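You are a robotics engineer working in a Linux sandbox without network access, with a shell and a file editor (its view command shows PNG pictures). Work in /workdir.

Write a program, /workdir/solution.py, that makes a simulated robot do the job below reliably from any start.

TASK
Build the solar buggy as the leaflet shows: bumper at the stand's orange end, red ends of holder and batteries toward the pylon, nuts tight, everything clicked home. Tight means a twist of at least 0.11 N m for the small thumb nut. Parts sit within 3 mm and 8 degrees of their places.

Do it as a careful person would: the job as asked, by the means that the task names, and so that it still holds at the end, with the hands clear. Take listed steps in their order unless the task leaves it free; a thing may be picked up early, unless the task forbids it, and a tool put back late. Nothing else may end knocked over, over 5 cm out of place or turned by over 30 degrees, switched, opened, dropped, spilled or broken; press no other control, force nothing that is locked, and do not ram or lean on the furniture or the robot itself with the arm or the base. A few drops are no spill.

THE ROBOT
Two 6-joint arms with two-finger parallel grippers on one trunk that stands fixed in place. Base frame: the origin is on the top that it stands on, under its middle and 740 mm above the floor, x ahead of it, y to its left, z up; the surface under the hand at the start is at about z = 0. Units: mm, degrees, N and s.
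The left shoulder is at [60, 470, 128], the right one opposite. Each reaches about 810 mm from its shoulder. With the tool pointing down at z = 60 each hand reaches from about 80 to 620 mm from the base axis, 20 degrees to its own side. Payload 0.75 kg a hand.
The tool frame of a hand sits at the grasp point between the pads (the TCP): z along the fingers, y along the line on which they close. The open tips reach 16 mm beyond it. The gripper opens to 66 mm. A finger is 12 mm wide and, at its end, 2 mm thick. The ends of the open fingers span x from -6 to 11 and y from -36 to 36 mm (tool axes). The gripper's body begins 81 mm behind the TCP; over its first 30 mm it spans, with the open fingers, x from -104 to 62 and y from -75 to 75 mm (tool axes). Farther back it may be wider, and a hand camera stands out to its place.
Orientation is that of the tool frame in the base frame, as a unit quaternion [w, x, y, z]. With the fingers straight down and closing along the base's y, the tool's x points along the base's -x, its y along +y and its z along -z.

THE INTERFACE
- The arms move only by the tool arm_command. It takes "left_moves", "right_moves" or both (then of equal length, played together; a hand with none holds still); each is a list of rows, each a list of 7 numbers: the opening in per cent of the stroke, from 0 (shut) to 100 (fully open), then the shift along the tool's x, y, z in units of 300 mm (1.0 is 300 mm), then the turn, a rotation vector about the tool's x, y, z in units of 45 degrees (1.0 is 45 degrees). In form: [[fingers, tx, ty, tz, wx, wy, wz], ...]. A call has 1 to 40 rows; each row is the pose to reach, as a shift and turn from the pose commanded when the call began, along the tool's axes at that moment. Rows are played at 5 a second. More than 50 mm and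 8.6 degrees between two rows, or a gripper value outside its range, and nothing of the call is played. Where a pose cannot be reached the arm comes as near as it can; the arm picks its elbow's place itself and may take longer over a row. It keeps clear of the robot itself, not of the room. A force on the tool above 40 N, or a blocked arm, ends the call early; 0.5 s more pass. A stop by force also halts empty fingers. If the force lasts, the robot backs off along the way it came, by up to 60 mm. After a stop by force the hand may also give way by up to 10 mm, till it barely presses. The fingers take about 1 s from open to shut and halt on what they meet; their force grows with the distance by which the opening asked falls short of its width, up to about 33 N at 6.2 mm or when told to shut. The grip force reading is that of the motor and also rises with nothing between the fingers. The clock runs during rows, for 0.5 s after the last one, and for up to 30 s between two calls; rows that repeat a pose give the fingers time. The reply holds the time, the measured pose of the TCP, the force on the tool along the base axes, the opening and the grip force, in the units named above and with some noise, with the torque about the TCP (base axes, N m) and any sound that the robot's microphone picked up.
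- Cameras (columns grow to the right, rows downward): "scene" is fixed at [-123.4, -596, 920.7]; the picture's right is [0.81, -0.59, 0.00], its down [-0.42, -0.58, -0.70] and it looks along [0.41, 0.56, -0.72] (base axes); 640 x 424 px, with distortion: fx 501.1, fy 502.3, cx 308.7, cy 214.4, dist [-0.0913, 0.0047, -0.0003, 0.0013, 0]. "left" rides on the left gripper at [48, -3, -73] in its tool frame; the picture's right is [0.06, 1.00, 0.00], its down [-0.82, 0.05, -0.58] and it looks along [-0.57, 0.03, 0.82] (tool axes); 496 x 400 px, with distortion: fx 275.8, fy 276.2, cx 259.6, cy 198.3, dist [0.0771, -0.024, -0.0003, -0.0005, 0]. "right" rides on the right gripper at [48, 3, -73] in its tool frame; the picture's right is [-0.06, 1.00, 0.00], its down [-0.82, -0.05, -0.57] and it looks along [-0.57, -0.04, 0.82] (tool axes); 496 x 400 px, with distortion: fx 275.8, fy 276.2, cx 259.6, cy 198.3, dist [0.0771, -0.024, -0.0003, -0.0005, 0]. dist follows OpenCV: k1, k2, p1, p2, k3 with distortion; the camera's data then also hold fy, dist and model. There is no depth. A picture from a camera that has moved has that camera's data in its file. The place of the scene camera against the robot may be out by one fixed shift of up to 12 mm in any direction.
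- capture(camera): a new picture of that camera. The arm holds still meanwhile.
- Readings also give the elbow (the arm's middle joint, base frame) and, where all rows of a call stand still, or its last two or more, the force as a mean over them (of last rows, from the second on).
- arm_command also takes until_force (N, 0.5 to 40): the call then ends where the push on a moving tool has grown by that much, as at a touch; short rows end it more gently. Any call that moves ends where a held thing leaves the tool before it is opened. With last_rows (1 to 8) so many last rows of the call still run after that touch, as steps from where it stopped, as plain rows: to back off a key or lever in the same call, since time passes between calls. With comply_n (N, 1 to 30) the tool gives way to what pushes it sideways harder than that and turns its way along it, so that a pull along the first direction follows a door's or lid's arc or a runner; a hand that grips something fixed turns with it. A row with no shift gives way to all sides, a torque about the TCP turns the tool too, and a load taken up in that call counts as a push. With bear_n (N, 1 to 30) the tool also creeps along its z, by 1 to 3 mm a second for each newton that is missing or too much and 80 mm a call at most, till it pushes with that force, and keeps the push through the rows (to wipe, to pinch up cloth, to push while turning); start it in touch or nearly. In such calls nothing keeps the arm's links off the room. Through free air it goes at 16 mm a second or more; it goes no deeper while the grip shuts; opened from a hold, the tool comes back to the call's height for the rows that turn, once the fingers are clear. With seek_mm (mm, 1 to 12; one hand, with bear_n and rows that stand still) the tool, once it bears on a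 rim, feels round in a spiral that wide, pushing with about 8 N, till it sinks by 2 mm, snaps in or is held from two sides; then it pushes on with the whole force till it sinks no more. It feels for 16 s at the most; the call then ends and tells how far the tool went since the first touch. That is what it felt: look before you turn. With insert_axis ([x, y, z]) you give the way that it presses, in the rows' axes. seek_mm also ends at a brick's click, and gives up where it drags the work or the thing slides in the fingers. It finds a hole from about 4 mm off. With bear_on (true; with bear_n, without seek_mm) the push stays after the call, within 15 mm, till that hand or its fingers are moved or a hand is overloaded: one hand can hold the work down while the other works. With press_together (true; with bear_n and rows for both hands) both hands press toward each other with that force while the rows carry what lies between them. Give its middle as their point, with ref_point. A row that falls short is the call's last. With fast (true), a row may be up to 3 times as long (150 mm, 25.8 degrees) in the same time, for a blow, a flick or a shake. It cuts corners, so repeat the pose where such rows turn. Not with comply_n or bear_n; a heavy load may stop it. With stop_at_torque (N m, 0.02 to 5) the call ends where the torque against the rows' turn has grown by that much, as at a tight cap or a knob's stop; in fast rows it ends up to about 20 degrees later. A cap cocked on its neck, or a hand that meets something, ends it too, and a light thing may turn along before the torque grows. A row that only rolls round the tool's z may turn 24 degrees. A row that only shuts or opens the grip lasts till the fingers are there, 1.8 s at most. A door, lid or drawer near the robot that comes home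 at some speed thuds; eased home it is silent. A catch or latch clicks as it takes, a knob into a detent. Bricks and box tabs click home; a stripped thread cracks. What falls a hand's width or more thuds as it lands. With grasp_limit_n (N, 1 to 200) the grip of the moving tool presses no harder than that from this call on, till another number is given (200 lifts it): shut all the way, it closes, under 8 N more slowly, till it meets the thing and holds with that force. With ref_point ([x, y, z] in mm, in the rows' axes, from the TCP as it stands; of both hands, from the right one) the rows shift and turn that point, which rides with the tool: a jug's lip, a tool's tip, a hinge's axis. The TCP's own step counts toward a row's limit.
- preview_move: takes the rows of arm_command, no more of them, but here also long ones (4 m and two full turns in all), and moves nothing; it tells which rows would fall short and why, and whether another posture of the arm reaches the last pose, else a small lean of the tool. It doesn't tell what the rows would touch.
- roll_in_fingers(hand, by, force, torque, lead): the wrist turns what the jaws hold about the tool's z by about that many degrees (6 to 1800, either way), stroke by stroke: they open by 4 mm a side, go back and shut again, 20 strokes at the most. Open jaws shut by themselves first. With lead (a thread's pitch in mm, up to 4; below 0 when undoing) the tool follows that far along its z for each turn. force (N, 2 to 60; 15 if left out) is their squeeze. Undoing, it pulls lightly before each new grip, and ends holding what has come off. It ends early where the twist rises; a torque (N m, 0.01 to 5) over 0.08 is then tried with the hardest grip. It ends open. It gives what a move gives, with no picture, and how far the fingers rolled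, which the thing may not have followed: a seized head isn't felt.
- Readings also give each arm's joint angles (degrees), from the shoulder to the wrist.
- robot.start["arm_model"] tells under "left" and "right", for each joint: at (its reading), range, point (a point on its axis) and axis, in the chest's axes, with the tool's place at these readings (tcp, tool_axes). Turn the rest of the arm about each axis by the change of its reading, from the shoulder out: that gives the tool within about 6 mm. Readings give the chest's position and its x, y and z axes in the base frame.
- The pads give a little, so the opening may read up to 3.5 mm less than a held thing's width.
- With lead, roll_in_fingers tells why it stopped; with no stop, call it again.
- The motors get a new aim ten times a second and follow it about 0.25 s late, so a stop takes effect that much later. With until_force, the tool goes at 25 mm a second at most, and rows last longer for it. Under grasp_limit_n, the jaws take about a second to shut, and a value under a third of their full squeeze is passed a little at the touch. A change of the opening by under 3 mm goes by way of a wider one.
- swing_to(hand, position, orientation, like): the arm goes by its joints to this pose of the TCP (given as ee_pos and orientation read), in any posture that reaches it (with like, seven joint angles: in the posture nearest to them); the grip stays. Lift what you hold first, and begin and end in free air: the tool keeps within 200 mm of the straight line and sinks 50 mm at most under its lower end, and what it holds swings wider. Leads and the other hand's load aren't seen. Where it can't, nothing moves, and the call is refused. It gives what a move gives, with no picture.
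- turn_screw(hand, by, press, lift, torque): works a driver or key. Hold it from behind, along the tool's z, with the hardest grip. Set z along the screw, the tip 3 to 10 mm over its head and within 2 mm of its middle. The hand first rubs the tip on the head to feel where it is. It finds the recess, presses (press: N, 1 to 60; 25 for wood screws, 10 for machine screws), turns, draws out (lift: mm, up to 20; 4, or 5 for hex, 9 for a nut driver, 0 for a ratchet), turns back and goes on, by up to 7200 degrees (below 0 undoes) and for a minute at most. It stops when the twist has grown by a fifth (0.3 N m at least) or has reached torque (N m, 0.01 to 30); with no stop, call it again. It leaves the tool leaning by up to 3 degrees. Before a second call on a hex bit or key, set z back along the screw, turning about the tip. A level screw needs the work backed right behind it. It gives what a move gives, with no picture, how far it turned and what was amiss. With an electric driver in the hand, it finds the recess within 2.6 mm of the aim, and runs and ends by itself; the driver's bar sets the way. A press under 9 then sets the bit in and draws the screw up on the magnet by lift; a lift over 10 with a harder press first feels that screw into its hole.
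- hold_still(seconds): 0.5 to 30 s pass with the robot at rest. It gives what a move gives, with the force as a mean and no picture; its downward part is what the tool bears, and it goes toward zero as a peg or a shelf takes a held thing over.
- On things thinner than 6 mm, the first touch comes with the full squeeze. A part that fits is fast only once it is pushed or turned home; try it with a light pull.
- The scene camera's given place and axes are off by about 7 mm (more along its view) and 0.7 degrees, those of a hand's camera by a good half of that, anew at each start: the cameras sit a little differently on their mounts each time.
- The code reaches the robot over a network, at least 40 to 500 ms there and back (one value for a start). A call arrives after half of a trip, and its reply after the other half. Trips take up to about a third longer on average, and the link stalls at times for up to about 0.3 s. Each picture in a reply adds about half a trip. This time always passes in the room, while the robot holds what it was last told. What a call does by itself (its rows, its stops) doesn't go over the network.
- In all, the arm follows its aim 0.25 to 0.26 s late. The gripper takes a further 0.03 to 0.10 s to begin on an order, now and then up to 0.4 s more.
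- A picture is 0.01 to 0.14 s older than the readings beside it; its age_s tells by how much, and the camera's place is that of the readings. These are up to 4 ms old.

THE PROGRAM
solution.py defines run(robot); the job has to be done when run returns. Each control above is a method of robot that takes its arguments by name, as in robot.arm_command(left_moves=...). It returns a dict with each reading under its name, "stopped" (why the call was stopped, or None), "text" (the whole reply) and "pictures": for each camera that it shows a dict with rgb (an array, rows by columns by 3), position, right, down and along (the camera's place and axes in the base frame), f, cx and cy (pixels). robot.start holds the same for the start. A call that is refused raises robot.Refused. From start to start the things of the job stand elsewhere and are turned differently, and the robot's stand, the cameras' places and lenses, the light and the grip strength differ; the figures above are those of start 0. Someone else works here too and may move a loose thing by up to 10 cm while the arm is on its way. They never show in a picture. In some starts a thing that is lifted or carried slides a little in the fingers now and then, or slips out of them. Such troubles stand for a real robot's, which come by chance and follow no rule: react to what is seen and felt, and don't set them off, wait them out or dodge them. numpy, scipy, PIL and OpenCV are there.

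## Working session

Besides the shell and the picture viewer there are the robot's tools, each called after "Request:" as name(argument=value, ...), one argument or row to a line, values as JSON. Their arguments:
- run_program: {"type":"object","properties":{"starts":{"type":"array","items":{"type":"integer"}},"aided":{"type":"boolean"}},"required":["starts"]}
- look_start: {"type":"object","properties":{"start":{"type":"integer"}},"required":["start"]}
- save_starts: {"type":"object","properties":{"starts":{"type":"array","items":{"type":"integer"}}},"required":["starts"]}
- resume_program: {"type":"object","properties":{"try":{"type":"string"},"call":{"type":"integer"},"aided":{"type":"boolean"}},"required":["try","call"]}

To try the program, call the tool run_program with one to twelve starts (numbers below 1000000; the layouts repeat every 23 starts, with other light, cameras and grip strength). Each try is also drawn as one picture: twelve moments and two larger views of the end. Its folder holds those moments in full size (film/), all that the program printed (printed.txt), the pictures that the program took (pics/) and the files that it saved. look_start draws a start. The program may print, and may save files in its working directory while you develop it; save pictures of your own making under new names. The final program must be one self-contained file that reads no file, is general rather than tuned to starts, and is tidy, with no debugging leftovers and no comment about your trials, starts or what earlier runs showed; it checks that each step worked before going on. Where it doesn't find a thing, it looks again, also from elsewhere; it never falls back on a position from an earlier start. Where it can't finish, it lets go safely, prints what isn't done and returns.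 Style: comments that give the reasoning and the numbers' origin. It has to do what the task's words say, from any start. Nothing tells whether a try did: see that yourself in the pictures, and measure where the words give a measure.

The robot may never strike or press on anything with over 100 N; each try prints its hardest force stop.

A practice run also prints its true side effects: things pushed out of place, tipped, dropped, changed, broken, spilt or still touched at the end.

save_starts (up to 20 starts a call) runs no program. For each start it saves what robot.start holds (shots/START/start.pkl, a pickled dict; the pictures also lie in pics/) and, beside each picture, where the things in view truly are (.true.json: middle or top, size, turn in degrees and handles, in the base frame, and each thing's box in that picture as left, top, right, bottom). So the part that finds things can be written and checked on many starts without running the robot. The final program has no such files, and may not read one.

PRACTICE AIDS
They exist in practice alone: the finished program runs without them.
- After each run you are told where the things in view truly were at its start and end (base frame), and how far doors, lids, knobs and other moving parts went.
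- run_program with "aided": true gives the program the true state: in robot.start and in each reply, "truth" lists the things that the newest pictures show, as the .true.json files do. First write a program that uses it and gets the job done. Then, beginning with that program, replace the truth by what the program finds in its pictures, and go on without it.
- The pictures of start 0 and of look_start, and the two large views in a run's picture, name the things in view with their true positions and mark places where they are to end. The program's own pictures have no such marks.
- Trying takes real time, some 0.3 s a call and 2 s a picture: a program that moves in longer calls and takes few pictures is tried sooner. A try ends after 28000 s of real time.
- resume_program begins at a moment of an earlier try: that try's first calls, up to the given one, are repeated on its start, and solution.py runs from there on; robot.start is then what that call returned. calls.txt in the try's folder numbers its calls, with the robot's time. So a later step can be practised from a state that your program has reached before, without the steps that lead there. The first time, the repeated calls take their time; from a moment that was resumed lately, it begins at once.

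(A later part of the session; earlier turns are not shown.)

```bash
cd /workdir; cat src/e_arm.py src/h_table.py
```

```text
# ---------------------------------------------------------------------- arms

JOINTS = [0, 1, 3, 4, 5, 6]  # the third of the seven listed joints is rigid
DOWN = spin("y", 180)
STROKE = 66.0
STIFFNESS = np.array([2900, 3500, 5500, 1200, 4200, 1500])  # N mm a degree, from pressing on the table


class Trouble(Exception):
    """A step went wrong in a way that a fresh attempt may cure."""


class Arm:
    """Moves one arm to true poses, making up for its encoder offsets and its friction."""

    # What the cameras calibrate: six joint zeros, then twists of the foot and of the tool.
    ERROR_SIZES = np.r_[np.array([1.2, 1.0, 1.0, 3.0, 2.0, 3.0]) * DEG,
                        0.7, 0.7, 1.5, np.array([0.3, 0.3, 0.1]) * DEG,
                        0.7, 0.7, 1.0, np.array([0.25, 0.25, 0.3]) * DEG]

    def __init__(self, robot, name):
        self.robot, self.name = robot, name
        self.side = 1 if name == "left" else -1
        start, model = robot.start, robot.start["arm_model"][name]
        chest = pose(start["chest position"], np.array(start["chest axes"]).T)
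        self.zero = np.array(model["at"])[JOINTS] * DEG
        self.limits = np.array(model["range"])[JOINTS] * DEG
        self.points = apply(chest, np.array(model["point"])[JOINTS])
        self.axes = unit(np.array(model["axis"])[JOINTS] @ chest[:3, :3].T)
        self.home = chest @ pose(model["tcp"], Rotation.from_matrix(np.array(model["tool_axes"]).T).as_matrix())
        self.foot = pose(self.points[1])
        self._home_angles, (hinge, forearm, along) = self._angles(self.home)
        self._senses = np.sign((self.axes * [(0, 0, 1), hinge, hinge, forearm, hinge, along]).sum(1))
        self.errors = np.zeros(18)
        self.opening = STROKE
        self.take(start)
        given = start["pictures"][name]
        axes = Rotation.from_matrix(np.array([given["right"], given["down"], given["along"]], float).T).as_matrix()
        self.mount, self.gains = inverse(self.chain(self.q)[0]) @ pose(given["position"], axes), np.ones(3)
        self.sounds = ""
        self.assume_at_rest()

    def chain(self, q):
        """Pose of the tool as the motors see it, and its twist per radian of each joint."""
        t, points, axes = np.eye(4), [], []
        for point, axis, angle in zip(self.points, self.axes, q - self.zero):
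            points.append(apply(t, point))
            axes.append(t[:3, :3] @ axis)
            r = turn(axis * angle)
            t = t @ pose(point - r @ point, r)
        t = t @ self.home
        return t, np.vstack([(np.cross(axes, t[:3, 3] - points) @ t[:3, :3]).T, (axes @ t[:3, :3]).T])

    def _invert(self, target, q):
        for _ in range(40):
            t, rows = self.chain(q)
            step = np.linalg.lstsq(rows, twist_between(t, target), rcond=None)[0]
            q = q + step * min(1.0, 0.5 / (np.abs(step).max() + 1e-12))
            if np.abs(step).max() < 1e-4:
                return q
        return None

    def _foot_error(self):
        return twisted(self.foot, self.errors[6:12]) @ inverse(self.foot)

    def tool(self, q=None):
        """The true pose of the tool."""
        q = self.q if q is None else q
        return twisted(self._foot_error() @ self.chain(q + self.errors[:6])[0], self.errors[12:])

    def error_rows(self, q):
        """Twist of the tool per calibration number."""
        t, rows = self.chain(q + self.errors[:6])
        return np.hstack([rows, carry_twist(inverse(self.foot) @ t), np.eye(6)])

    def _angles(self, tools):
        """Joint angles in closed form (elbow up, wrist unflipped), each in its own sense and from its own zero."""
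        wrist = tools[..., :3, :3] @ apply(inverse(self.home), self.points[4]) + tools[..., :3, 3] - self.points[1]
        upper, fore = np.linalg.norm(self.points[2] - self.points[1]), np.linalg.norm(self.points[4] - self.points[2])
        swing, span = np.arctan2(wrist[..., 1], wrist[..., 0]), np.linalg.norm(wrist, axis=-1)
        bend = np.arccos(np.clip((span ** 2 - upper ** 2 - fore ** 2) / (2 * upper * fore), -1, 1))
        rise = np.arcsin(wrist[..., 2] / span) + np.arctan2(fore * np.sin(bend), upper + fore * np.cos(bend))
        hinge = np.stack([-np.sin(swing), np.cos(swing), 0 * swing], -1)
        forearm = np.stack([np.cos(swing) * np.cos(rise - bend), np.sin(swing) * np.cos(rise - bend), np.sin(rise - bend)], -1)
        under, y, z = np.cross(hinge, forearm), tools[..., :3, 1], tools[..., :3, 2]
        twist = np.arctan2((z * hinge).sum(-1), (z * under).sum(-1))
        pivot = np.cos(twist)[..., None] * hinge - np.sin(twist)[..., None] * under
        roll = np.arctan2((np.cross(pivot, y) * z).sum(-1), (pivot * y).sum(-1))
        angles = np.stack([swing, -rise, bend, twist, np.arccos(np.clip((z * forearm).sum(-1), -1, 1)), roll], -1)
        return angles, (hinge, forearm, z)

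    def roughly(self, targets):
        """Joint readings for one pose or many, good to about a degree."""
        angles = self._angles(inverse(self._foot_error()) @ targets)[0]
        q = self.zero + self._senses * (angles - self._home_angles) - self.errors[:6]
        return (q + math.pi) % (2 * math.pi) - math.pi

    def solve(self, target, near=None):
        """Joint readings that truly give this pose, or None."""
        wanted = inverse(self._foot_error()) @ target @ inverse(twisted(np.eye(4), self.errors[12:]))
        q = self._invert(wanted, (self.roughly(target) if near is None else near) + self.errors[:6])
        return None if q is None else q - self.errors[:6]

    def margin(self, q):
        """Degrees to the nearest joint limit. A nearly straight elbow or wrist counts as one."""
        if q is None:
            return -90.0
        low = np.maximum(self.limits[:, 0], np.array([-180, -180, 14, -140, 10, -180]) * DEG)
        high = np.minimum(self.limits[:, 1], np.array([180, 180, 162, 140, 180, 180]) * DEG)
        return np.minimum(q - low, high - q).min(-1) / DEG - 4

    def take(self, reply):
        """Keeps the readings. Joint angles come in steps of 0.1 degree; the pose reading refines them."""
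        w, x, y, z = reply[self.name + "_orientation"]
        read = pose(reply[self.name + "_ee_pos"], Rotation.from_quat([x, y, z, w]).as_matrix())
        rough = np.array(reply[self.name + "_joint angles"])[JOINTS] * DEG
        t, rows = self.chain(rough)
        weighted = rows.T @ np.linalg.inv(spread(0.1, 0.06))
        self.q = rough + np.linalg.solve(weighted @ rows + np.eye(6) / (0.03 * DEG) ** 2,
                                         weighted @ twist_between(t, read))
        self.gap = reply[self.name + "_finger_gap"]
        self.force = np.array(reply[self.name + "_force"])

    def lead(self, q, sliding):
        """How far each joint's command runs ahead of it while it slides forward (+1) or back (-1).

        Measured on the free arm: the shoulder's friction and sag grow with the reach."""
        reach = np.linalg.norm((self.chain(q)[0][:3, 3] - self.points[1])[:2]) / 500
        friction = np.array([0.11, 0.1 + 0.8 * reach, 0.3, 0.12, 0.08, 0.17])
        return (np.array([0, -1.1 * reach, -0.4, 0, 0, 0]) + friction * sliding) * DEG

    def assume_at_rest(self):
        """After the robot has moved the command by itself, it is taken to balance the arm."""
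        self.sliding = np.zeros(6)
        self.aim = self.q + self.lead(self.q, self.sliding)

    def send(self, targets, **options):
        """One call. The targets are poses relative to the commanded pose at its start."""
        rows = [[100 * self.opening / STROKE, *t[:3, 3] / 300, *rotvec(t) / (45 * DEG)] for t in targets]
        reply = self.robot.arm_command(**{self.name + "_moves": [[float(v) for v in row] for row in rows]}, **options)
        self.take(reply)
        self.sounds += str(reply.get("heard") or "")
        if reply["stopped"]:  # a stop sets the command to the measured pose
            self.sliding, self.aim = np.zeros(6), self.q.copy()
        return reply

    def play(self, path, rest=2, touching=False, **options):
        """Runs through joint positions, one a row, taking up each joint's friction where it turns round."""
        path, last = list(path) + [path[-1]] * rest, self.q
        while True:
            base, targets = inverse(self.chain(self.aim)[0]), [np.eye(4)]
            while path and len(targets) <= 36:
                q = path.pop(0)
                turned = np.abs(q - last) > 0.1 * DEG
                self.sliding, last = np.where(turned, np.sign(q - last), self.sliding), np.where(turned, q, last)
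                self.aim = q + self.lead(q, self.sliding)
                step = twist_between(targets[-1], base @ self.chain(self.aim)[0])
                # A row may span 50 mm and 8.6 degrees.
                parts = 1 + int(max(np.linalg.norm(step[:3]) / 48, np.linalg.norm(step[3:]) / (8.4 * DEG)))
                targets += [twisted(targets[-1], step * (k + 1) / parts) for k in range(parts)]
            reply = self.send(targets[1:41], **options)
            if reply["stopped"]:
                raise Trouble(reply["stopped"])
            if not path:
                if not touching:
                    self.aim = self.q + np.clip(self.aim - self.q, self.lead(self.q, -1.5), self.lead(self.q, 1.5))
                return

    def follow(self, way, speed=40.0, **options):
        """Through joint positions at up to speed mm a row, easing in and out so that the soft joints don't overshoot."""
        way = np.array([self.q, *way])
        marks = [self.chain(q)[0] for q in way]
        steps = np.array([twist_between(a, b) for a, b in zip(marks, marks[1:])])
        rows = np.r_[0, np.cumsum(np.maximum(np.linalg.norm(steps[:, :3], axis=1) / speed, np.linalg.norm(steps[:, 3:], axis=1) / (7.5 * DEG)))]
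        self.play(np.transpose([np.interp(eased(rows[-1]) * rows[-1], rows, angles) for angles in way.T]), **options)

    def glide(self, q, **options):
        self.follow(np.linspace(self.q, q, 5)[1:], **options)

    def straight(self, start, target, speed):
        """Joint positions along a straight way to a true pose, up to speed mm apart."""
        here = self.tool(start)
        whole = twist_between(here, target)
        path = [start]
        for share in eased(max(np.linalg.norm(whole[:3]) / speed, np.linalg.norm(whole[3:]) / (6 * DEG))):
            path.append(self.solve(twisted(here, whole * share), path[-1]))
            if path[-1] is None or self.margin(path[-1]) < min(-3.0, self.margin(start) - 0.5):
                raise Trouble("a straight move leaves the %s arm's reach" % self.name)
        return path[1:]

    def line(self, target, speed=20.0, **options):
        self.play(self.straight(self.q, target, speed), **options)

    def settle(self, target, way=(0, 0, -1), within=0.4, tries=6):
        """Comes to rest at the target, heading along way.

        The joints stick and slip, so small corrections miss. Each one is therefore made with a
        run-up that has all joints sliding in the same sense every time."""
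        goal = self.solve(target, self.q)
        back = self.solve(shift(*-8 * np.array(way)) @ target, self.q)
        if goal is None or back is None:
            raise Trouble("a pose is beyond the %s arm's reach" % self.name)
        sense = np.where(np.abs(goal - back) > 0.15 * DEG, np.sign(goal - back), 1)
        run_up = sense * np.maximum(np.abs(goal - back), np.array([0.4, 0.4, 0.6, 0.5, 0.6, 0.6]) * DEG)
        for attempt in range(tries):
            start = [self.q + (goal - run_up - self.q) * share for share in (0.5, 1, 1)]
            self.play(start + [goal - run_up * share for share in (0.75, 0.5, 0.3, 0.15, 0.05, 0)])
            expected = self.q + self.lead(self.q, sense)
            self.aim += (expected - self.aim) * (1.0, 0.7, 0.5)[min(attempt, 2)]
            off = self.tool()[:3, 3] - target[:3, 3]
            along = off @ way
            if np.linalg.norm(off - along * np.array(way)) < within * (1 + 0.15 * attempt) and abs(along) < 1.5:
                return

    def bend(self, force):
        """By how much the command has to lead each joint to press with a force (base frame)."""
        t, rows = self.chain(self.q)
        return rows[:3].T @ (force @ t[:3, :3]) / STIFFNESS * DEG

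    def push(self, force):
        """Presses on what the tool touches. A command that merely lay deeper would push sideways too."""
        bend = self.bend(force)
        self.play([self.q + bend * share for share in (0.4, 0.55, 0.7, 0.85, 1)], rest=3, touching=True)

    def relax(self):
        """Takes the push off, so that the hand stays where it is when it lets go."""
        self.sliding = np.zeros(6)
        self.play([self.q], rest=1)

    def seek(self, force, way, reach):
        """Feels so many mm around for a hole while it pushes along way (base frame)."""
        self.send([np.eye(4)] * 12, bear_n=force, seek_mm=reach, insert_axis=[float(v) for v in way @ self.tool()[:3, :3]])
        self.assume_at_rest()
        self.aim += self.bend(-self.force)

    def wrist(self):
        """The last joint's angle in degrees, counted about the tool's z."""
        return self._senses[5] * self.q[5] / DEG

    def roll(self, angle, rate, **options):
        """Turns the last joint alone to such an angle, by up to rate degrees a row. Tells whether it was stopped."""
        by = angle - self._senses[5] * self.aim[5] / DEG
        rows = math.ceil(abs(by) / rate + 1e-6)
        self.aim[5] = self._senses[5] * angle * DEG
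        return bool(self.send([spin("z", by * (k + 1) / rows) for k in range(rows)], **options)["stopped"])

    def grip(self, opening, **options):
        self.opening = float(np.clip(opening, 0, STROKE))
        return self.send([np.eye(4)] * 3, **options)


def eased(length):
    """Shares of a way that is so many full rows long, with slower rows at both ends."""
    count = math.ceil(length + 2)
    speeds = np.minimum(np.minimum(np.arange(1, count + 1) / 2, np.arange(count, 0, -1) / 3), 1)
    return np.cumsum(speeds) / speeds.sum()


# ----------------------------------------------------------------- the table

# Hand poses for a look at the whole table: x, y to the arm's own side, z, heading and tilt.
SURVEY = ((260, 400, 240, 0, 5), (130, 210, 250, 0, 5), (270, 200, 250, 0, 5), (400, 230, 250, 0, 5),
          (490, 330, 240, 0, -8), (420, 380, 240, 70, 0), (420, 300, 230, -80, 5), (380, 150, 210, -90, 5),
          (230, 170, 230, -90, 5), (300, 90, 190, -150, 0), (200, 330, 220, -100, 10))
PARK = (250, 400, 240, 0, 0)
CARRY_HEIGHT = 20.0  # of a carried part's underside
LIKELY = 0.3  # the likeness from which a candidate is taken to be the part


class Lost(Exception):
    """The job can't go on."""


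def hand_pose(arm, x, y, z, yaw, tilt):
    return on_table(x, arm.side * y, arm.side * yaw, z) @ spin("y", tilt) @ DOWN


class Table:
    """Knows where everything is, and takes the hands about between the things."""

    def __init__(self, robot):
        self.robot = robot
        self.arms = [Arm(robot, name) for name in ("left", "right")]
        self.stand = self.buggy = None
        self.leaflets, self.loose, self.layers = [], [], Room.layered(0 * GRID_X)
        self.busy = None

    def things(self, *without):
        return [thing for thing in [self.stand, self.buggy] + self.leaflets + self.loose if thing and thing not in without]

    def room(self, *without):
        return Room(self.things(*without) + [ROBOT], self.layers)

    def picture(self, arm):
        return self.robot.capture(camera=arm.name)["pictures"][arm.name]

    def look(self, arm, gap=0.0):
        return Shot(arm, arm.q, max(arm.gap, gap), self.picture(arm))

    def survey(self):
        """Looks at the whole table, calibrates cameras and arms on what it sees, and charts the parts."""
        shots = []
        for arm in self.arms:
            arm.take(self.robot.hold_still(seconds=0.5))
            arm.glide(arm.solve(hand_pose(arm, *PARK)))
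        for arm in self.arms:
            taken = []
            for view in SURVEY:
                arm.glide(arm.solve(hand_pose(arm, *view)))
                taken.append((arm.q, self.picture(arm)))
            arm.glide(arm.solve(hand_pose(arm, *PARK)))
            arm.gains, arm.mount, _ = calibrate_camera([picture for _, picture in taken], arm.mount, arm.gap)
            shots += [Shot(arm, q, arm.gap, picture) for q, picture in taken]
        self.chart(shots)

    def chart(self, shots):
        self.stand, chassis = (find_landmark(shots, kind) for kind in (STAND, CHASSIS))
        if not self.stand or not chassis:
            raise Lost("the stand or the chassis is nowhere to be seen")
        self.loose = [chassis]
        adjust(self.arms, shots, 6)
        resight(shots, self.things(), self.things(), 3)
        adjust(self.arms, shots)
        self.leaflets = find_leaflets(shots)
        for kind in PARTS[1:]:
            for _ in range(kind.count):
                for likeness, thing in find(shots, kind, self.things())[:1]:
                    if likeness > LIKELY:
                        self.loose.append(thing)
                        resight(shots, [thing], self.things(), 4)
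                        adjust(self.arms, shots, 3)
        resight(shots, [self.stand] + self.loose, self.things(), 2)
        adjust(self.arms, shots)
        self.leaflets = find_leaflets(shots)
        self.heights = clutter(shots, self.things())
        for thing in self.loose:
            inner, outer, around = (widened(relief([thing]), mm) > 0 for mm in (9, 15, 30))
            note("ring", thing.kind.name, (self.heights[outer & ~inner] > 0).mean()) if (self.heights[outer & ~inner] > 0).mean() > 0.15 else 0  # dev
            if thing.kind is PANEL:
                self.heights = np.maximum(self.heights, relief([Thing(PANEL_REST, thing.pose)]))
            elif (self.heights[outer & ~inner] > 0).mean() > 0.4:  # with clutter all round it, a part lies on something flat
                thing.pose, thing.rest, self.heights[around] = shift(z=3) @ thing.pose, None, 0
                refine(clear_views(shots, thing, self.things(), 6), thing, self.things())
        self.layers = Room.layered(self.heights)

    def use(self, arm):
        """One arm works at a time; the other waits at its own side."""
        if self.busy not in (None, arm):
            self.travel(self.busy, hand_pose(self.busy, *PARK))
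        self.busy = arm

    def shortfall(self, arm, way, load, room):
        """By how much a way through joint positions comes closer to anything than room mm, or than its ends do nearby."""
        hand, things = hand_points(round(arm.opening))[::3], self.room()
        points, extra = np.vstack([hand[:, :3], load]), np.r_[hand[:, 3], np.zeros(len(load))]
        tools = [arm.tool(q) for a, b in zip([arm.q] + way, way)  # the joints' lever arms give a check every 20 mm or less
                 for q in np.linspace(a, b, 2 + int(np.abs(b - a) @ [450, 450, 400, 200, 250, 100] / 20))[1:]]
        tools, clear = np.array([arm.tool()] + tools), []
        for tool in tools:
            there = apply(tool, points)
            clear.append((np.minimum(things.distances(there, extra + room), there[:, 2]) - extra).min())
        ends = [clear[k] - 1 + 0.25 * np.linalg.norm(tools[:, :3, 3] - tools[k, :3, 3], axis=1) for k in (0, -1)]
        return (np.minimum(np.minimum(*ends), room - 0.1) - clear).max()

    def travel(self, arm, target, load=np.zeros((0, 3))):
        """Takes the hand, with a load given as points in the tool frame, to the target by a clear way."""
        goal = arm.solve(target)
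        if arm.margin(goal) < -3:
            raise Trouble("a pose is beyond the %s arm's reach" % arm.name)
        raised, high = np.array([0, -6, 0, 0, 0, 0]) * DEG, arm.solve(hand_pose(arm, 270, 230, 250, 0, 0))
        best = np.inf, None
        for via, (up, down) in itertools.product((0, 1), ((0, 0), (1, 1), (2, 2), (4, 1), (1, 4), (4, 4))):
            middle = [np.r_[high[:5], (arm.q[5] + goal[5]) / 2]] * via
            way = [arm.q + up * raised] * (up > 0) + middle + [goal + down * raised] * (down > 0) + [goal]
            best = min(best, (self.shortfall(arm, way, load, 20), way), key=lambda pair: pair[0])
            if best[0] <= 0:
                break
        note("travel", len(best[1]), best[0])  # dev
        if best[0] > 12:
            raise Trouble("there is no clear way for the %s arm" % arm.name)
        for q in best[1]:
            arm.glide(q, rest=2 if q is goal else 0)

    def carry(self, arm, target, load):
        """Like travel, but as low as the things allow, so that a part that slips can't fall far."""
        goal, ways = arm.solve(target), []
        ground = np.maximum(widened(np.maximum(relief(self.things()), self.heights), 12) + 12, CARRY_HEIGHT)
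        points, shares = np.vstack([hand_points(round(arm.opening))[::3, :3], load]), np.linspace(0, 1, 25)
        for bow in (0, 35, -35, 70, -70, 120, -120) if goal is not None else ():
            tools = np.array([arm.tool(q) for q in np.linspace(arm.q, goal, len(shares))])
            here, there = tools[[0, -1], :3, 3]
            tools[:, :3, 3] = here + np.outer(shares, there - here) + np.outer(np.sin(math.pi * shares), bow * unit(np.cross(UP, there - here)))
            hand = points @ tools[:, :3, :3].transpose(0, 2, 1) + tools[:, None, :3, 3]
            least = tools[:, 2, 3] + (height_at(ground, hand) - hand[..., 2]).max(1)
            least[[0, -1]] = np.maximum(least[[0, -1]], [here[2], there[2]])
            run = np.r_[0, np.cumsum(np.linalg.norm(np.diff(tools[:, :2, 3], axis=0), axis=1))]
            tools[:, 2, 3] = (least - np.abs(run - run[:, None])).max(1)  # it climbs and sinks at 45 degrees
            if arm.margin(arm.roughly(tools)).min() > -2:
                ways.append(((tools[:, 2, 3] - least.min() + 15).mean() * (run[-1] + 100), tools))
        for _, tools in sorted(ways, key=lambda pair: pair[0])[:3]:
            way = [arm.solve(tool) for tool in tools] + [goal]
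            if min(map(arm.margin, way)) > -3 and np.abs(np.diff(way, axis=0)).max() < 1 and self.shortfall(arm, way, load, 8) <= 0:
                note("carry", tools[::4, 2, 3].round(), path=tools[:, :3, 3])  # dev
                return arm.follow(way, 28)
        self.travel(arm, target, load)

    def look_around(self, point, distance):
        """Four pictures of a place from well different sides."""
        room, options = self.room(), {arm: [] for arm in self.arms}
        for arm, yaw, tilt in itertools.product(self.arms, range(0, 360, 30), (-25, -10, 5, 20, 35)):
            axes = (spin("z", yaw) @ DOWN @ spin("y", -tilt))[:3, :3]
            ray = axes @ (-0.31, 0, 0.95)  # through the upper half of the picture, which the fingers leave free
            tool = pose(point - distance * ray - axes @ arm.mount[:3, 3], axes)
            if ray[2] < -0.75 and arm.margin(arm.roughly(tool)) > 4 and room.hand_clearance(tool, STROKE, 25) > 20:
                options[arm].append((tool, ray))
        arm = max(self.arms, key=lambda a: len(options[a]))
        chosen = sorted(options[arm], key=lambda option: option[1][2])[:1]
        while len(chosen) < min(4, len(options[arm])):
            chosen.append(max(options[arm], key=lambda option: min(angle_between(option[1], ray) for _, ray in chosen)))
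        return self.tour(arm, sorted((tool for tool, _ in chosen), key=lambda tool: arm.roughly(tool)[5]))

    def tour(self, arm, tools):
        self.use(arm)
        arm.opening, shots = STROKE, []
        for tool in tools:
            self.travel(arm, tool)
            shots.append(self.look(arm))
        return shots

    def search(self, kind, near):
        """Finds a part that isn't where it was: round the place near, else on the whole table."""
        shots = [] if near is None else self.look_around(np.r_[near[:2], 10], 270)
        likeness, thing = locate(shots, kind, self.things(), self.heights, near)
        if likeness < 0.45:
            for arm in self.arms:
                shots += self.tour(arm, [hand_pose(arm, *view) for view in SURVEY])
            likeness, thing = locate(shots, kind, self.things(), self.heights)
        if thing:
            shots += self.look_around(thing.centre(), 165 + kind.solid.radius / 2)
            likeness, thing = locate(shots, kind, self.things(), self.heights, thing.centre())
        note("search", kind.name, likeness, thing and (thing.centre().round(), round(angle_between(thing.pose[:3, 2], UP)), bool(thing.rest)), found=thing and thing.pose, name=kind.name, shots=[(s.arm.name, s.q, s.n) for s in shots], known=dump(self))  # dev
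        if likeness < LIKELY:
            raise Lost("the %s is nowhere to be seen" % kind.name)
        self.loose.append(thing)
```

```bash
cd /workdir; cat src/f_world.py
```

```text
# --------------------------------------------------------------------- world
# Where things lie and how the arms are out of true is worked out together, from
# all pictures that show things at rest.

FLAT = [0, 1, 5]  # the parts of a twist that are free on the table: x, y and heading
SHOT_SPREAD = spread(1.0, 0.3)  # what is left of an arm's error once it is calibrated


class Thing:
    """Something of a kind at a pose in the base frame; rest is how it lies on the table, or None if it doesn't."""

    def __init__(self, kind, t, rest="as laid out"):
        self.kind, self.solid, self.pose = kind, kind.solid, t
        self.rest = kind.laid_out if rest == "as laid out" else rest

    def spread(self, mm, degrees):
        """Covariance of its twist: on the table it is free mainly along that."""
        if self.rest:
            turned = carry_twist(pose(axes=self.pose[:3, :3]))
            return turned @ spread([mm, mm, 1.5], [0.5, 0.5, degrees]) @ turned.T
        centred = carry_twist(pose(-self.solid.middle))
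        return centred @ spread(mm, degrees) @ centred.T

    def centre(self):
        return apply(self.pose, self.solid.middle)


def shows(name, paints, upward):
    """Which faces show a paint. White stands out from the table only on those that the light falls on."""
    return (paints == PAINT_INDEX[name]) & ((upward > 0.6) | (name != "white"))


class Shot:
    """A hand camera's picture, with the joint angles that it was taken at."""

    def __init__(self, arm, q, gap, picture):
        self.arm, self.q, self.gap = arm, q, gap
        self.view = View(picture, arm.gains, inverse(arm.mount), gap)
        self.twist = np.zeros(6)
        self.sightings = []
        self.n = SPY and SPY.n  # dev

    def tool(self):
        return twisted(self.arm.tool(self.q), self.twist)

    def camera(self):
        return self.tool() @ self.arm.mount

    def project(self, points):
        """Pixels of points in the base frame, and which of them are in view."""
        seen = apply(inverse(self.camera()), points)
        pixels = self.view.pixels(seen)
        return pixels, self.view.is_free(pixels) & (np.abs(seen[..., :2]).max(-1) < 1.1 * seen[..., 2])

    def share_in_view(self, thing):
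        corners = apply(thing.pose, (thing.solid.corners + 0.2 * thing.solid.middle) / 1.2)
        return self.project(corners)[1].mean()

    def scene(self, things, near=None):
        """The things as seen from this camera; with near, only those in line with that one."""
        to_camera = inverse(self.camera())

        def overlaps(a, b):
            to_a, to_b = apply(to_camera, a.centre()), apply(to_camera, b.centre())
            sizes = a.solid.radius / np.linalg.norm(to_a) + b.solid.radius / np.linalg.norm(to_b)
            return a is not b and angle_between(to_a, to_b) * DEG < 1.2 * sizes
        return [(thing.solid, to_camera @ thing.pose) for thing in things if near is None or overlaps(thing, near)]

    def covered(self, things, margin=2, paint=None):
        """Mask of the pixels that these things take up, or those pieces of them that can show a paint."""
        mask = np.zeros_like(self.view.free)
        for solid, t in self.scene(things):
            chosen = np.isin(solid.paints, [PAINT_INDEX[paint], PAINT_INDEX["print"]]) if paint else slice(None)
            for corners in apply(t, solid.corners).reshape(-1, 8, 3)[chosen]:
                if corners[:, 2].min() > 10:
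                    cv2.fillConvexPoly(mask, cv2.convexHull(self.view.pixels(corners).round().astype(np.int32)), 1)
        return cv2.dilate(mask, np.ones((2 * margin + 1,) * 2, np.uint8)) > 0

    def on_plane(self, pixels, z):
        """Where the pixels' rays meet the level plane at z, and the area there that each covers."""
        camera, rays = self.camera(), self.view.rays(pixels)
        down = np.maximum(-(rays @ camera[2, :3]), 0.05)
        reach = (camera[2, 3] - z) / down
        return apply(camera, rays * reach[:, None]), (reach / self.view.focal[0]) ** 2 * rays[:, 2] ** 3 / down

    def window(self, solid, t, margin=3, most=900):
        """An even sample of the free pixels around a solid."""
        corners = self.view.pixels(apply(t, solid.corners))
        low = np.maximum(corners.min(0) - margin, 0).astype(int)
        high = np.minimum(corners.max(0) + margin, self.view.free.shape[::-1]).astype(int)
        step = max(1, math.ceil(math.sqrt(np.prod(np.maximum(high - low, 0)) / most)))
        v, u = (k.ravel() for k in np.mgrid[low[1]:max(high[1], low[1]):step, low[0]:max(high[0], low[0]):step])
        free = self.view.free[v, u] > 0
        return u[free], v[free]

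    def colour_match(self, kind, t, others=()):
        """How well the kind's paints at t (in the camera) cover the pixels of their colours, 0 to 1."""
        u, v = self.window(kind.solid, t, 4)
        if not len(u):
            return 0.0
        _, paint, normal, owner = cast([(kind.solid, t), *others], self.view.rays(np.c_[u, v]))
        both = either = 0
        for name in kind.colours:
            drawn = (owner == 0) & shows(name, paint, normal @ self.camera()[2, :3])
            seen = self.view.matches(name)[v, u] & (owner <= 0)
            both, either = both + (drawn & seen).sum(), either + (drawn | seen).sum()
        return both / (either + 1)

    def sight(self, thing, others, mm=3.0, degrees=3.0):
        """Fits a thing that lies within some mm and degrees of its pose."""
        t, scene = inverse(self.camera()) @ thing.pose, self.scene(others, thing)
        reach = min(1.5 + 2 * mm * self.view.focal[0] / np.linalg.norm(apply(t, thing.solid.middle)), 16)
        found = fit(self.view, thing.solid, t, thing.spread(mm, degrees), reach, scene)
        found.likeness = found.quality * self.colour_match(thing.kind, found.pose, scene) ** 0.5
        return found


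@functools.lru_cache(None)
def key_face(kind):
    """Middle and area of a laid-out part's first colour as seen from straight above."""
    solid = kind.solid
    step, eye = max(0.5, solid.radius / 40), 5000 * UP
    x, y = np.meshgrid(*(np.arange(solid.low[k] + step / 2, solid.high[k], step) for k in (0, 1)))
    rays = unit(np.c_[x.ravel(), y.ravel(), 0 * x.ravel()] - eye)
    depth, paint, _ = solid.cast(eye, rays)
    keyed = np.isfinite(depth) & (paint == PAINT_INDEX[kind.colours[0]])
    return apply(kind.laid_out.pose, (eye + rays[keyed] * depth[keyed, None]).mean(0)), keyed.sum() * step ** 2


def on_the_table(point):
    """The part of the table that the arms can reach."""
    return 30 < point[0] < 740 and abs(point[1]) < 620


def guesses(shot, kind, mask):
    """For each patch in a mask of the first colour: (overlap, thing) for poses that would cover it, best first."""
    joined = cv2.morphologyEx(mask.astype(np.uint8), cv2.MORPH_CLOSE, np.ones((3, 3), np.uint8))
    count, labels, stats, _ = cv2.connectedComponentsWithStats(joined)
    middle, area = key_face(kind)
    to_camera = inverse(shot.camera())
    for label in range(1, count):
        if stats[label, 4] < 8:
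            continue
        v, u = np.nonzero(labels == label)
        thinning = 1 + len(u) // 500
        points, cover = shot.on_plane(np.c_[u, v][::thinning], middle[2])
        centre = cover @ points / cover.sum()
        if not 0.3 < cover.sum() * thinning / area < 3 + 60 * middle[2] / area or not on_the_table(centre):
            continue
        if kind.solid.radius > 55:
            x, y = np.linalg.eigh(np.cov(points[:, :2].T, aweights=cover))[1][:, 1]
            yaws = math.degrees(math.atan2(y, x)) + np.arange(0, kind.symmetry, 90 if kind is AXLE else 180)
        else:
            yaws = np.arange(0, kind.symmetry or 1, 18)
        found = []
        for yaw in yaws:
            t = on_table(*centre[:2], yaw) @ shift(-middle[0], -middle[1]) @ kind.laid_out.pose
            overlap = 0
            for _ in range(4 if kind.solid.radius > 100 else 2):
                u, v = shot.window(kind.solid, to_camera @ t, 6, 500)
                if not len(u):
                    break
                _, paint, normal, _ = cast([(kind.solid, to_camera @ t)], shot.view.rays(np.c_[u, v]))
                drawn = shows(kind.colours[0], paint, normal @ to_camera[:3, 2])
                if not drawn.any():
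                    break
                overlap = (drawn & mask[v, u]).sum() / (drawn | (labels[v, u] == label)).sum()
                there, cover = shot.on_plane(np.c_[u, v][drawn], centre[2])
                t = shift(*centre - cover @ there / cover.sum()) @ t
            found.append((overlap * (0.5 + shot.colour_match(kind, to_camera @ t)) / 1.5, Thing(kind, t)))
        yield sorted(found, key=lambda pair: -pair[0])


def laid_down(thing, t):
    """The thing at the pose nearest to t that its rest allows."""
    if not thing.rest:
        return Thing(thing.kind, t, None)
    level = t @ inverse(thing.rest.pose)
    return Thing(thing.kind, on_table(level[0, 3], level[1, 3], heading(level)) @ thing.rest.pose, thing.rest)


def adjust(arms, shots, rounds=4):
    """Least squares over the arms' errors, the sighted things' places and each picture's own small error."""
    shots = [shot for shot in shots if shot.sightings]
    things = list(dict.fromkeys(thing for shot in shots for thing, _ in shot.sightings))
    first_thing = 18 * len(arms)
    size = first_thing + 3 * len(things)
    for round_number in range(rounds):
        stiffness = np.r_[np.tile(Arm.ERROR_SIZES ** -2.0, len(arms)), np.tile([1e-4, 1e-4, 1.0], len(things))]
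        normal, pull = np.diag(stiffness), np.zeros(size)
        pull[:first_thing] = -stiffness[:first_thing] * np.concatenate([arm.errors for arm in arms])
        eliminated = []
        for shot in shots:
            tool, arm_rows = shot.tool(), shot.arm.error_rows(shot.q)
            own = np.linalg.inv(SHOT_SPREAD)
            own_pull, mixed = -own @ shot.twist, np.zeros((6, size))
            for thing, found in shot.sightings:
                expected = inverse(tool @ shot.arm.mount) @ thing.pose
                seen = thing.kind.nearest_twin(found.pose, expected)
                change = carry_twist(inverse(found.pose) @ seen)
                weight = np.linalg.inv(change @ np.linalg.inv(found.information + 1e-6 * np.eye(6)) @ change.T + spread(0.15, 0.1))
                miss = twist_between(expected, seen)
                if round_number:
                    weight /= 1 + miss @ weight @ miss / 12
                by_tool, rows = -carry_twist(inverse(tool) @ thing.pose), np.zeros((6, size))
                rows[:, 18 * arms.index(shot.arm):][:, :18] = by_tool @ arm_rows
                rows[:, first_thing + 3 * things.index(thing):][:, :3] = carry_twist(thing.rest.pose)[:, FLAT]
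                normal += rows.T @ weight @ rows
                pull += rows.T @ weight @ miss
                own += by_tool.T @ weight @ by_tool
                own_pull += by_tool.T @ weight @ miss
                mixed += by_tool.T @ weight @ rows
            eliminated.append(np.linalg.solve(own, np.c_[own_pull, mixed]))
            pull -= mixed.T @ eliminated[-1][:, 0]
            normal -= mixed.T @ eliminated[-1][:, 1:]
        step = np.linalg.solve(normal, pull)
        for k, arm in enumerate(arms):
            arm.errors = arm.errors + step[18 * k:][:18]
        for k, thing in enumerate(things):
            x, y, yaw = step[first_thing + 3 * k:][:3]
            thing.pose = thing.pose @ inverse(thing.rest.pose) @ on_table(x, y, yaw / DEG) @ thing.rest.pose
        for shot, solved in zip(shots, eliminated):
            shot.twist = shot.twist + solved[:, 0] - solved[:, 1:] @ step


def find_landmark(shots, kind):
    """Finds the stand or the chassis while the arms' errors are still unknown; notes the sightings."""
    sightings = []
    for shot in shots:
        for options in guesses(shot, kind, shot.view.matches(kind.colours[0])):
            if options[0][0] > 0.45:
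                found = max((fit_from_afar(shot.view, kind.solid, inverse(shot.camera()) @ thing.pose, spread(10, 3), 12)
                             for _, thing in options), key=lambda f: f.quality)
                if found.quality > 0.55:
                    sightings.append((shot, found))
    if not sightings:
        return None
    shot, best = max(sightings, key=lambda pair: pair[1].quality ** 3 * pair[1].runs)
    thing = laid_down(Thing(kind, np.eye(4)), shot.camera() @ best.pose)
    for shot, found in sightings:
        off = twist_between(thing.pose, shot.camera() @ found.pose)
        if np.linalg.norm(off[:3]) < 90 and abs(off[5]) < 25 * DEG:
            shot.sightings.append((thing, found))
    return thing


def clear_views(shots, thing, others, most):
    """The pictures that show the thing best: near, whole and not hidden behind the others."""
    ranked = []
    for shot in shots:
        share = shot.share_in_view(thing)
        if share > 0.3:
            middle = apply(inverse(shot.camera()), thing.centre())
            distance = np.linalg.norm(middle)
            hidden = cast(shot.scene(others, thing), unit(middle)[None])[0][0] < distance - thing.solid.radius
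            if distance < 600 and not hidden:
                ranked.append((share ** 2 / distance, shot))
    return [shot for _, shot in sorted(ranked, key=lambda pair: -pair[0])[:most]]


def find(shots, kind, known):
    """Candidates for a part that lies as laid out, among what the known things don't explain: (likeness, thing), best first."""
    seeds = []
    for shot in shots:
        ignored = shot.covered(known)
        # A black part in a shadow stands out only by being darker still.
        for paint in ("black", "shaded black") if kind.colours[0] == "black" else kind.colours[:1]:
            for options in guesses(shot, kind, shot.view.matches(paint) & ~ignored):
                seeds += [(overlap * shot.share_in_view(thing), shot, thing) for overlap, thing in options[:3] if overlap > 0.2]
    candidates, tried = [], []
    for _, shot, thing in sorted(seeds, key=lambda seed: -seed[0]):
        def close(other, mm, degrees):
            off = twist_between(thing.pose, kind.nearest_twin(other.pose, thing.pose))
            return np.linalg.norm(off[:3]) < mm and np.linalg.norm(off[3:]) < degrees * DEG
        if sum(close(other, 15, 360) for other in tried) >= 6 or len(tried) >= 30 or any(
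                close(other, 8, 25) and likeness > 0.6 for likeness, other in candidates):
            continue
        tried.append(thing)
        found = shot.sight(thing, known, 3, 12)
        if found.likeness > 0.3:
            thing = laid_down(thing, shot.camera() @ found.pose)
            views = [other for other in clear_views(shots, thing, known, 5) if other is not shot][:4]
            likenesses = [found.likeness] + [other.sight(thing, known, 4, 4).likeness for other in views]
            # Shadows or fingers may spoil a view or two.
            candidates.append((np.mean(sorted(likenesses)[-3:]) * (1 - 0.15 / len(likenesses)), thing))
    distinct = []
    for likeness, thing in sorted(candidates, key=lambda pair: -pair[0]):
        if all(np.linalg.norm(other.centre() - thing.centre()) > min(kind.solid.high - kind.solid.low) for _, other in distinct):
            distinct.append((likeness, thing))
    return distinct


def resight(shots, things, others, mm):
    """Notes the things' sightings afresh in the pictures that show them best."""
    for thing in things:
        for shot in shots:
            shot.sightings = [pair for pair in shot.sightings if pair[0] is not thing]
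        large = thing.solid.radius > 100
        for shot in clear_views(shots, thing, others, 16 if large else 7):
            found = shot.sight(thing, others, mm, 1 if large else 3)
            if found.quality > 0.5 and found.runs >= (60 if large else 10):
                shot.sightings.append((thing, found))


# ----------------------------------------------------------------- obstacles

GRID = 3.0
GRID_X, GRID_Y = np.meshgrid(np.arange(30, 800, GRID), np.arange(-700, 760, GRID), indexing="ij")


def votes(shots, masks, points):
    """In how many pictures each point falls on the mask."""
    count = np.zeros(len(points))
    for shot, mask in zip(shots, masks):
        pixels, in_view = shot.project(points)
        count += in_view & View.lies_on(mask, pixels)
    return count


def find_leaflets(shots):
    """A leaflet stands where the table looks warm, like paper; its sheet leans back from the front edge."""
    floor = np.stack([GRID_X, GRID_Y, 0 * GRID_X], -1)
    warmth, total = 0 * GRID_X, 0 * GRID_X + 1e-9
    for shot in shots:
        pixels, in_view = shot.project(floor)
        light, a, b = shot.view.read(cv2.GaussianBlur(shot.view.features, (0, 0), 1.0), pixels).transpose(2, 0, 1)
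        weight = (in_view & (light > 60) & (np.hypot(a, b) < 0.14 * light)) / ((floor - shot.camera()[:3, 3]) ** 2).sum(-1)
        warmth, total = warmth + weight * (0.34 * a + 0.94 * b) / (light + 12), total + weight
    # Paper's warmth is about 0.04 and the table's 0.
    foot = cv2.morphologyEx(np.uint8(warmth > 0.022 * total), cv2.MORPH_OPEN, np.ones((3, 3)))
    _, labels, stats, _ = cv2.connectedComponentsWithStats(cv2.morphologyEx(foot, cv2.MORPH_CLOSE, np.ones((3, 3))))
    leaflets = []
    for label in np.flatnonzero(stats[1:, 4] * GRID ** 2 > 12000) + 1:
        cells = np.c_[GRID_X[labels == label], GRID_Y[labels == label]]
        # The front edge is the line facing the robot with most cells right behind it and fewest before it.
        options = []
        for yaw in np.arange(-8, 8.1, 0.5):
            depth = cells @ spin("z", yaw)[:2, 0]
            options += [(((depth >= front) & (depth < front + 15)).sum() - 2 * ((depth < front) & (depth > front - 15)).sum(), yaw, front)
                        for front in depth.min() + np.arange(0, 90, 1.5)]
        _, yaw, front = max(options)
        depth, side = (cells @ spin("z", yaw)[:2, :2]).T
        ends = np.percentile(side[(depth > front) & (depth < front + 60)], [0.5, 99.5])
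        if front > 400:
            leaflets.append(Thing(leaflet(ends[1] - ends[0] + 6), spin("z", yaw) @ shift(front - 1.5, ends.mean())))
    return leaflets


def relief(things):
    """The heights of the things over the grid."""
    heights, cells = np.zeros(GRID_X.size), np.c_[GRID_X.ravel(), GRID_Y.ravel(), 0 * GRID_X.ravel()]
    for thing in things:
        corners = apply(thing.pose, thing.solid.corners)
        under = np.flatnonzero(((cells >= corners.min(0)) & (cells <= corners.max(0)))[:, :2].all(1))
        eye = thing.centre() + 1e5 * UP
        rays = unit(cells[under] - eye)
        depth = thing.solid.cast(apply(inverse(thing.pose), eye), rays @ thing.pose[:3, :3])[0]
        heights[under] = np.maximum(heights[under], eye[2] + depth * rays[:, 2])
    return heights.reshape(GRID_X.shape).astype(np.float32)


def widened(heights, mm):
    return cv2.dilate(heights, cv2.getStructuringElement(cv2.MORPH_ELLIPSE, (2 * round(mm / GRID) + 1,) * 2))


def height_at(heights, points):
    i, j = (np.clip((points[..., k] - grid[0, 0]) / GRID + 0.5, 0, grid.shape[k] - 1).astype(int)
            for k, grid in enumerate((GRID_X, GRID_Y)))
    return heights[i, j]


def clutter(shots, known):
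    """Heights of whatever else stands on the table: all that no picture shows to be bare table or air."""
    covers = [shot.covered(known, 3) for shot in shots]
    bare = [cv2.erode(shot.view.matches("table").astype(np.uint8), np.ones((3, 3))) for shot in shots]
    solid = [~(shot.view.matches("table") | cover) for shot, cover in zip(shots, covers)]
    heights, cells = np.zeros(GRID_X.size), np.arange(GRID_X.size)
    for z in range(2, 90, 6):
        points = np.c_[GRID_X.ravel()[cells], GRID_Y.ravel()[cells], 0 * cells + z]
        cells = cells[(votes(shots, bare, points) == 0) & (votes(shots, solid, points) >= 2)]
        heights[cells] = z + 4
    heights = heights.reshape(GRID_X.shape).astype(np.float32)
    # Shadows at the foot of known things aren't clutter.
    cells = np.c_[GRID_X[heights > 0], GRID_Y[heights > 0], 0 * GRID_X[heights > 0] + 3]
    nearest = np.min([thing.solid.distance(apply(inverse(thing.pose), cells)) for thing in known], 0)
    heights[heights > 0] *= nearest > 6
    return cv2.morphologyEx(heights, cv2.MORPH_OPEN, np.ones((2, 2)))
```

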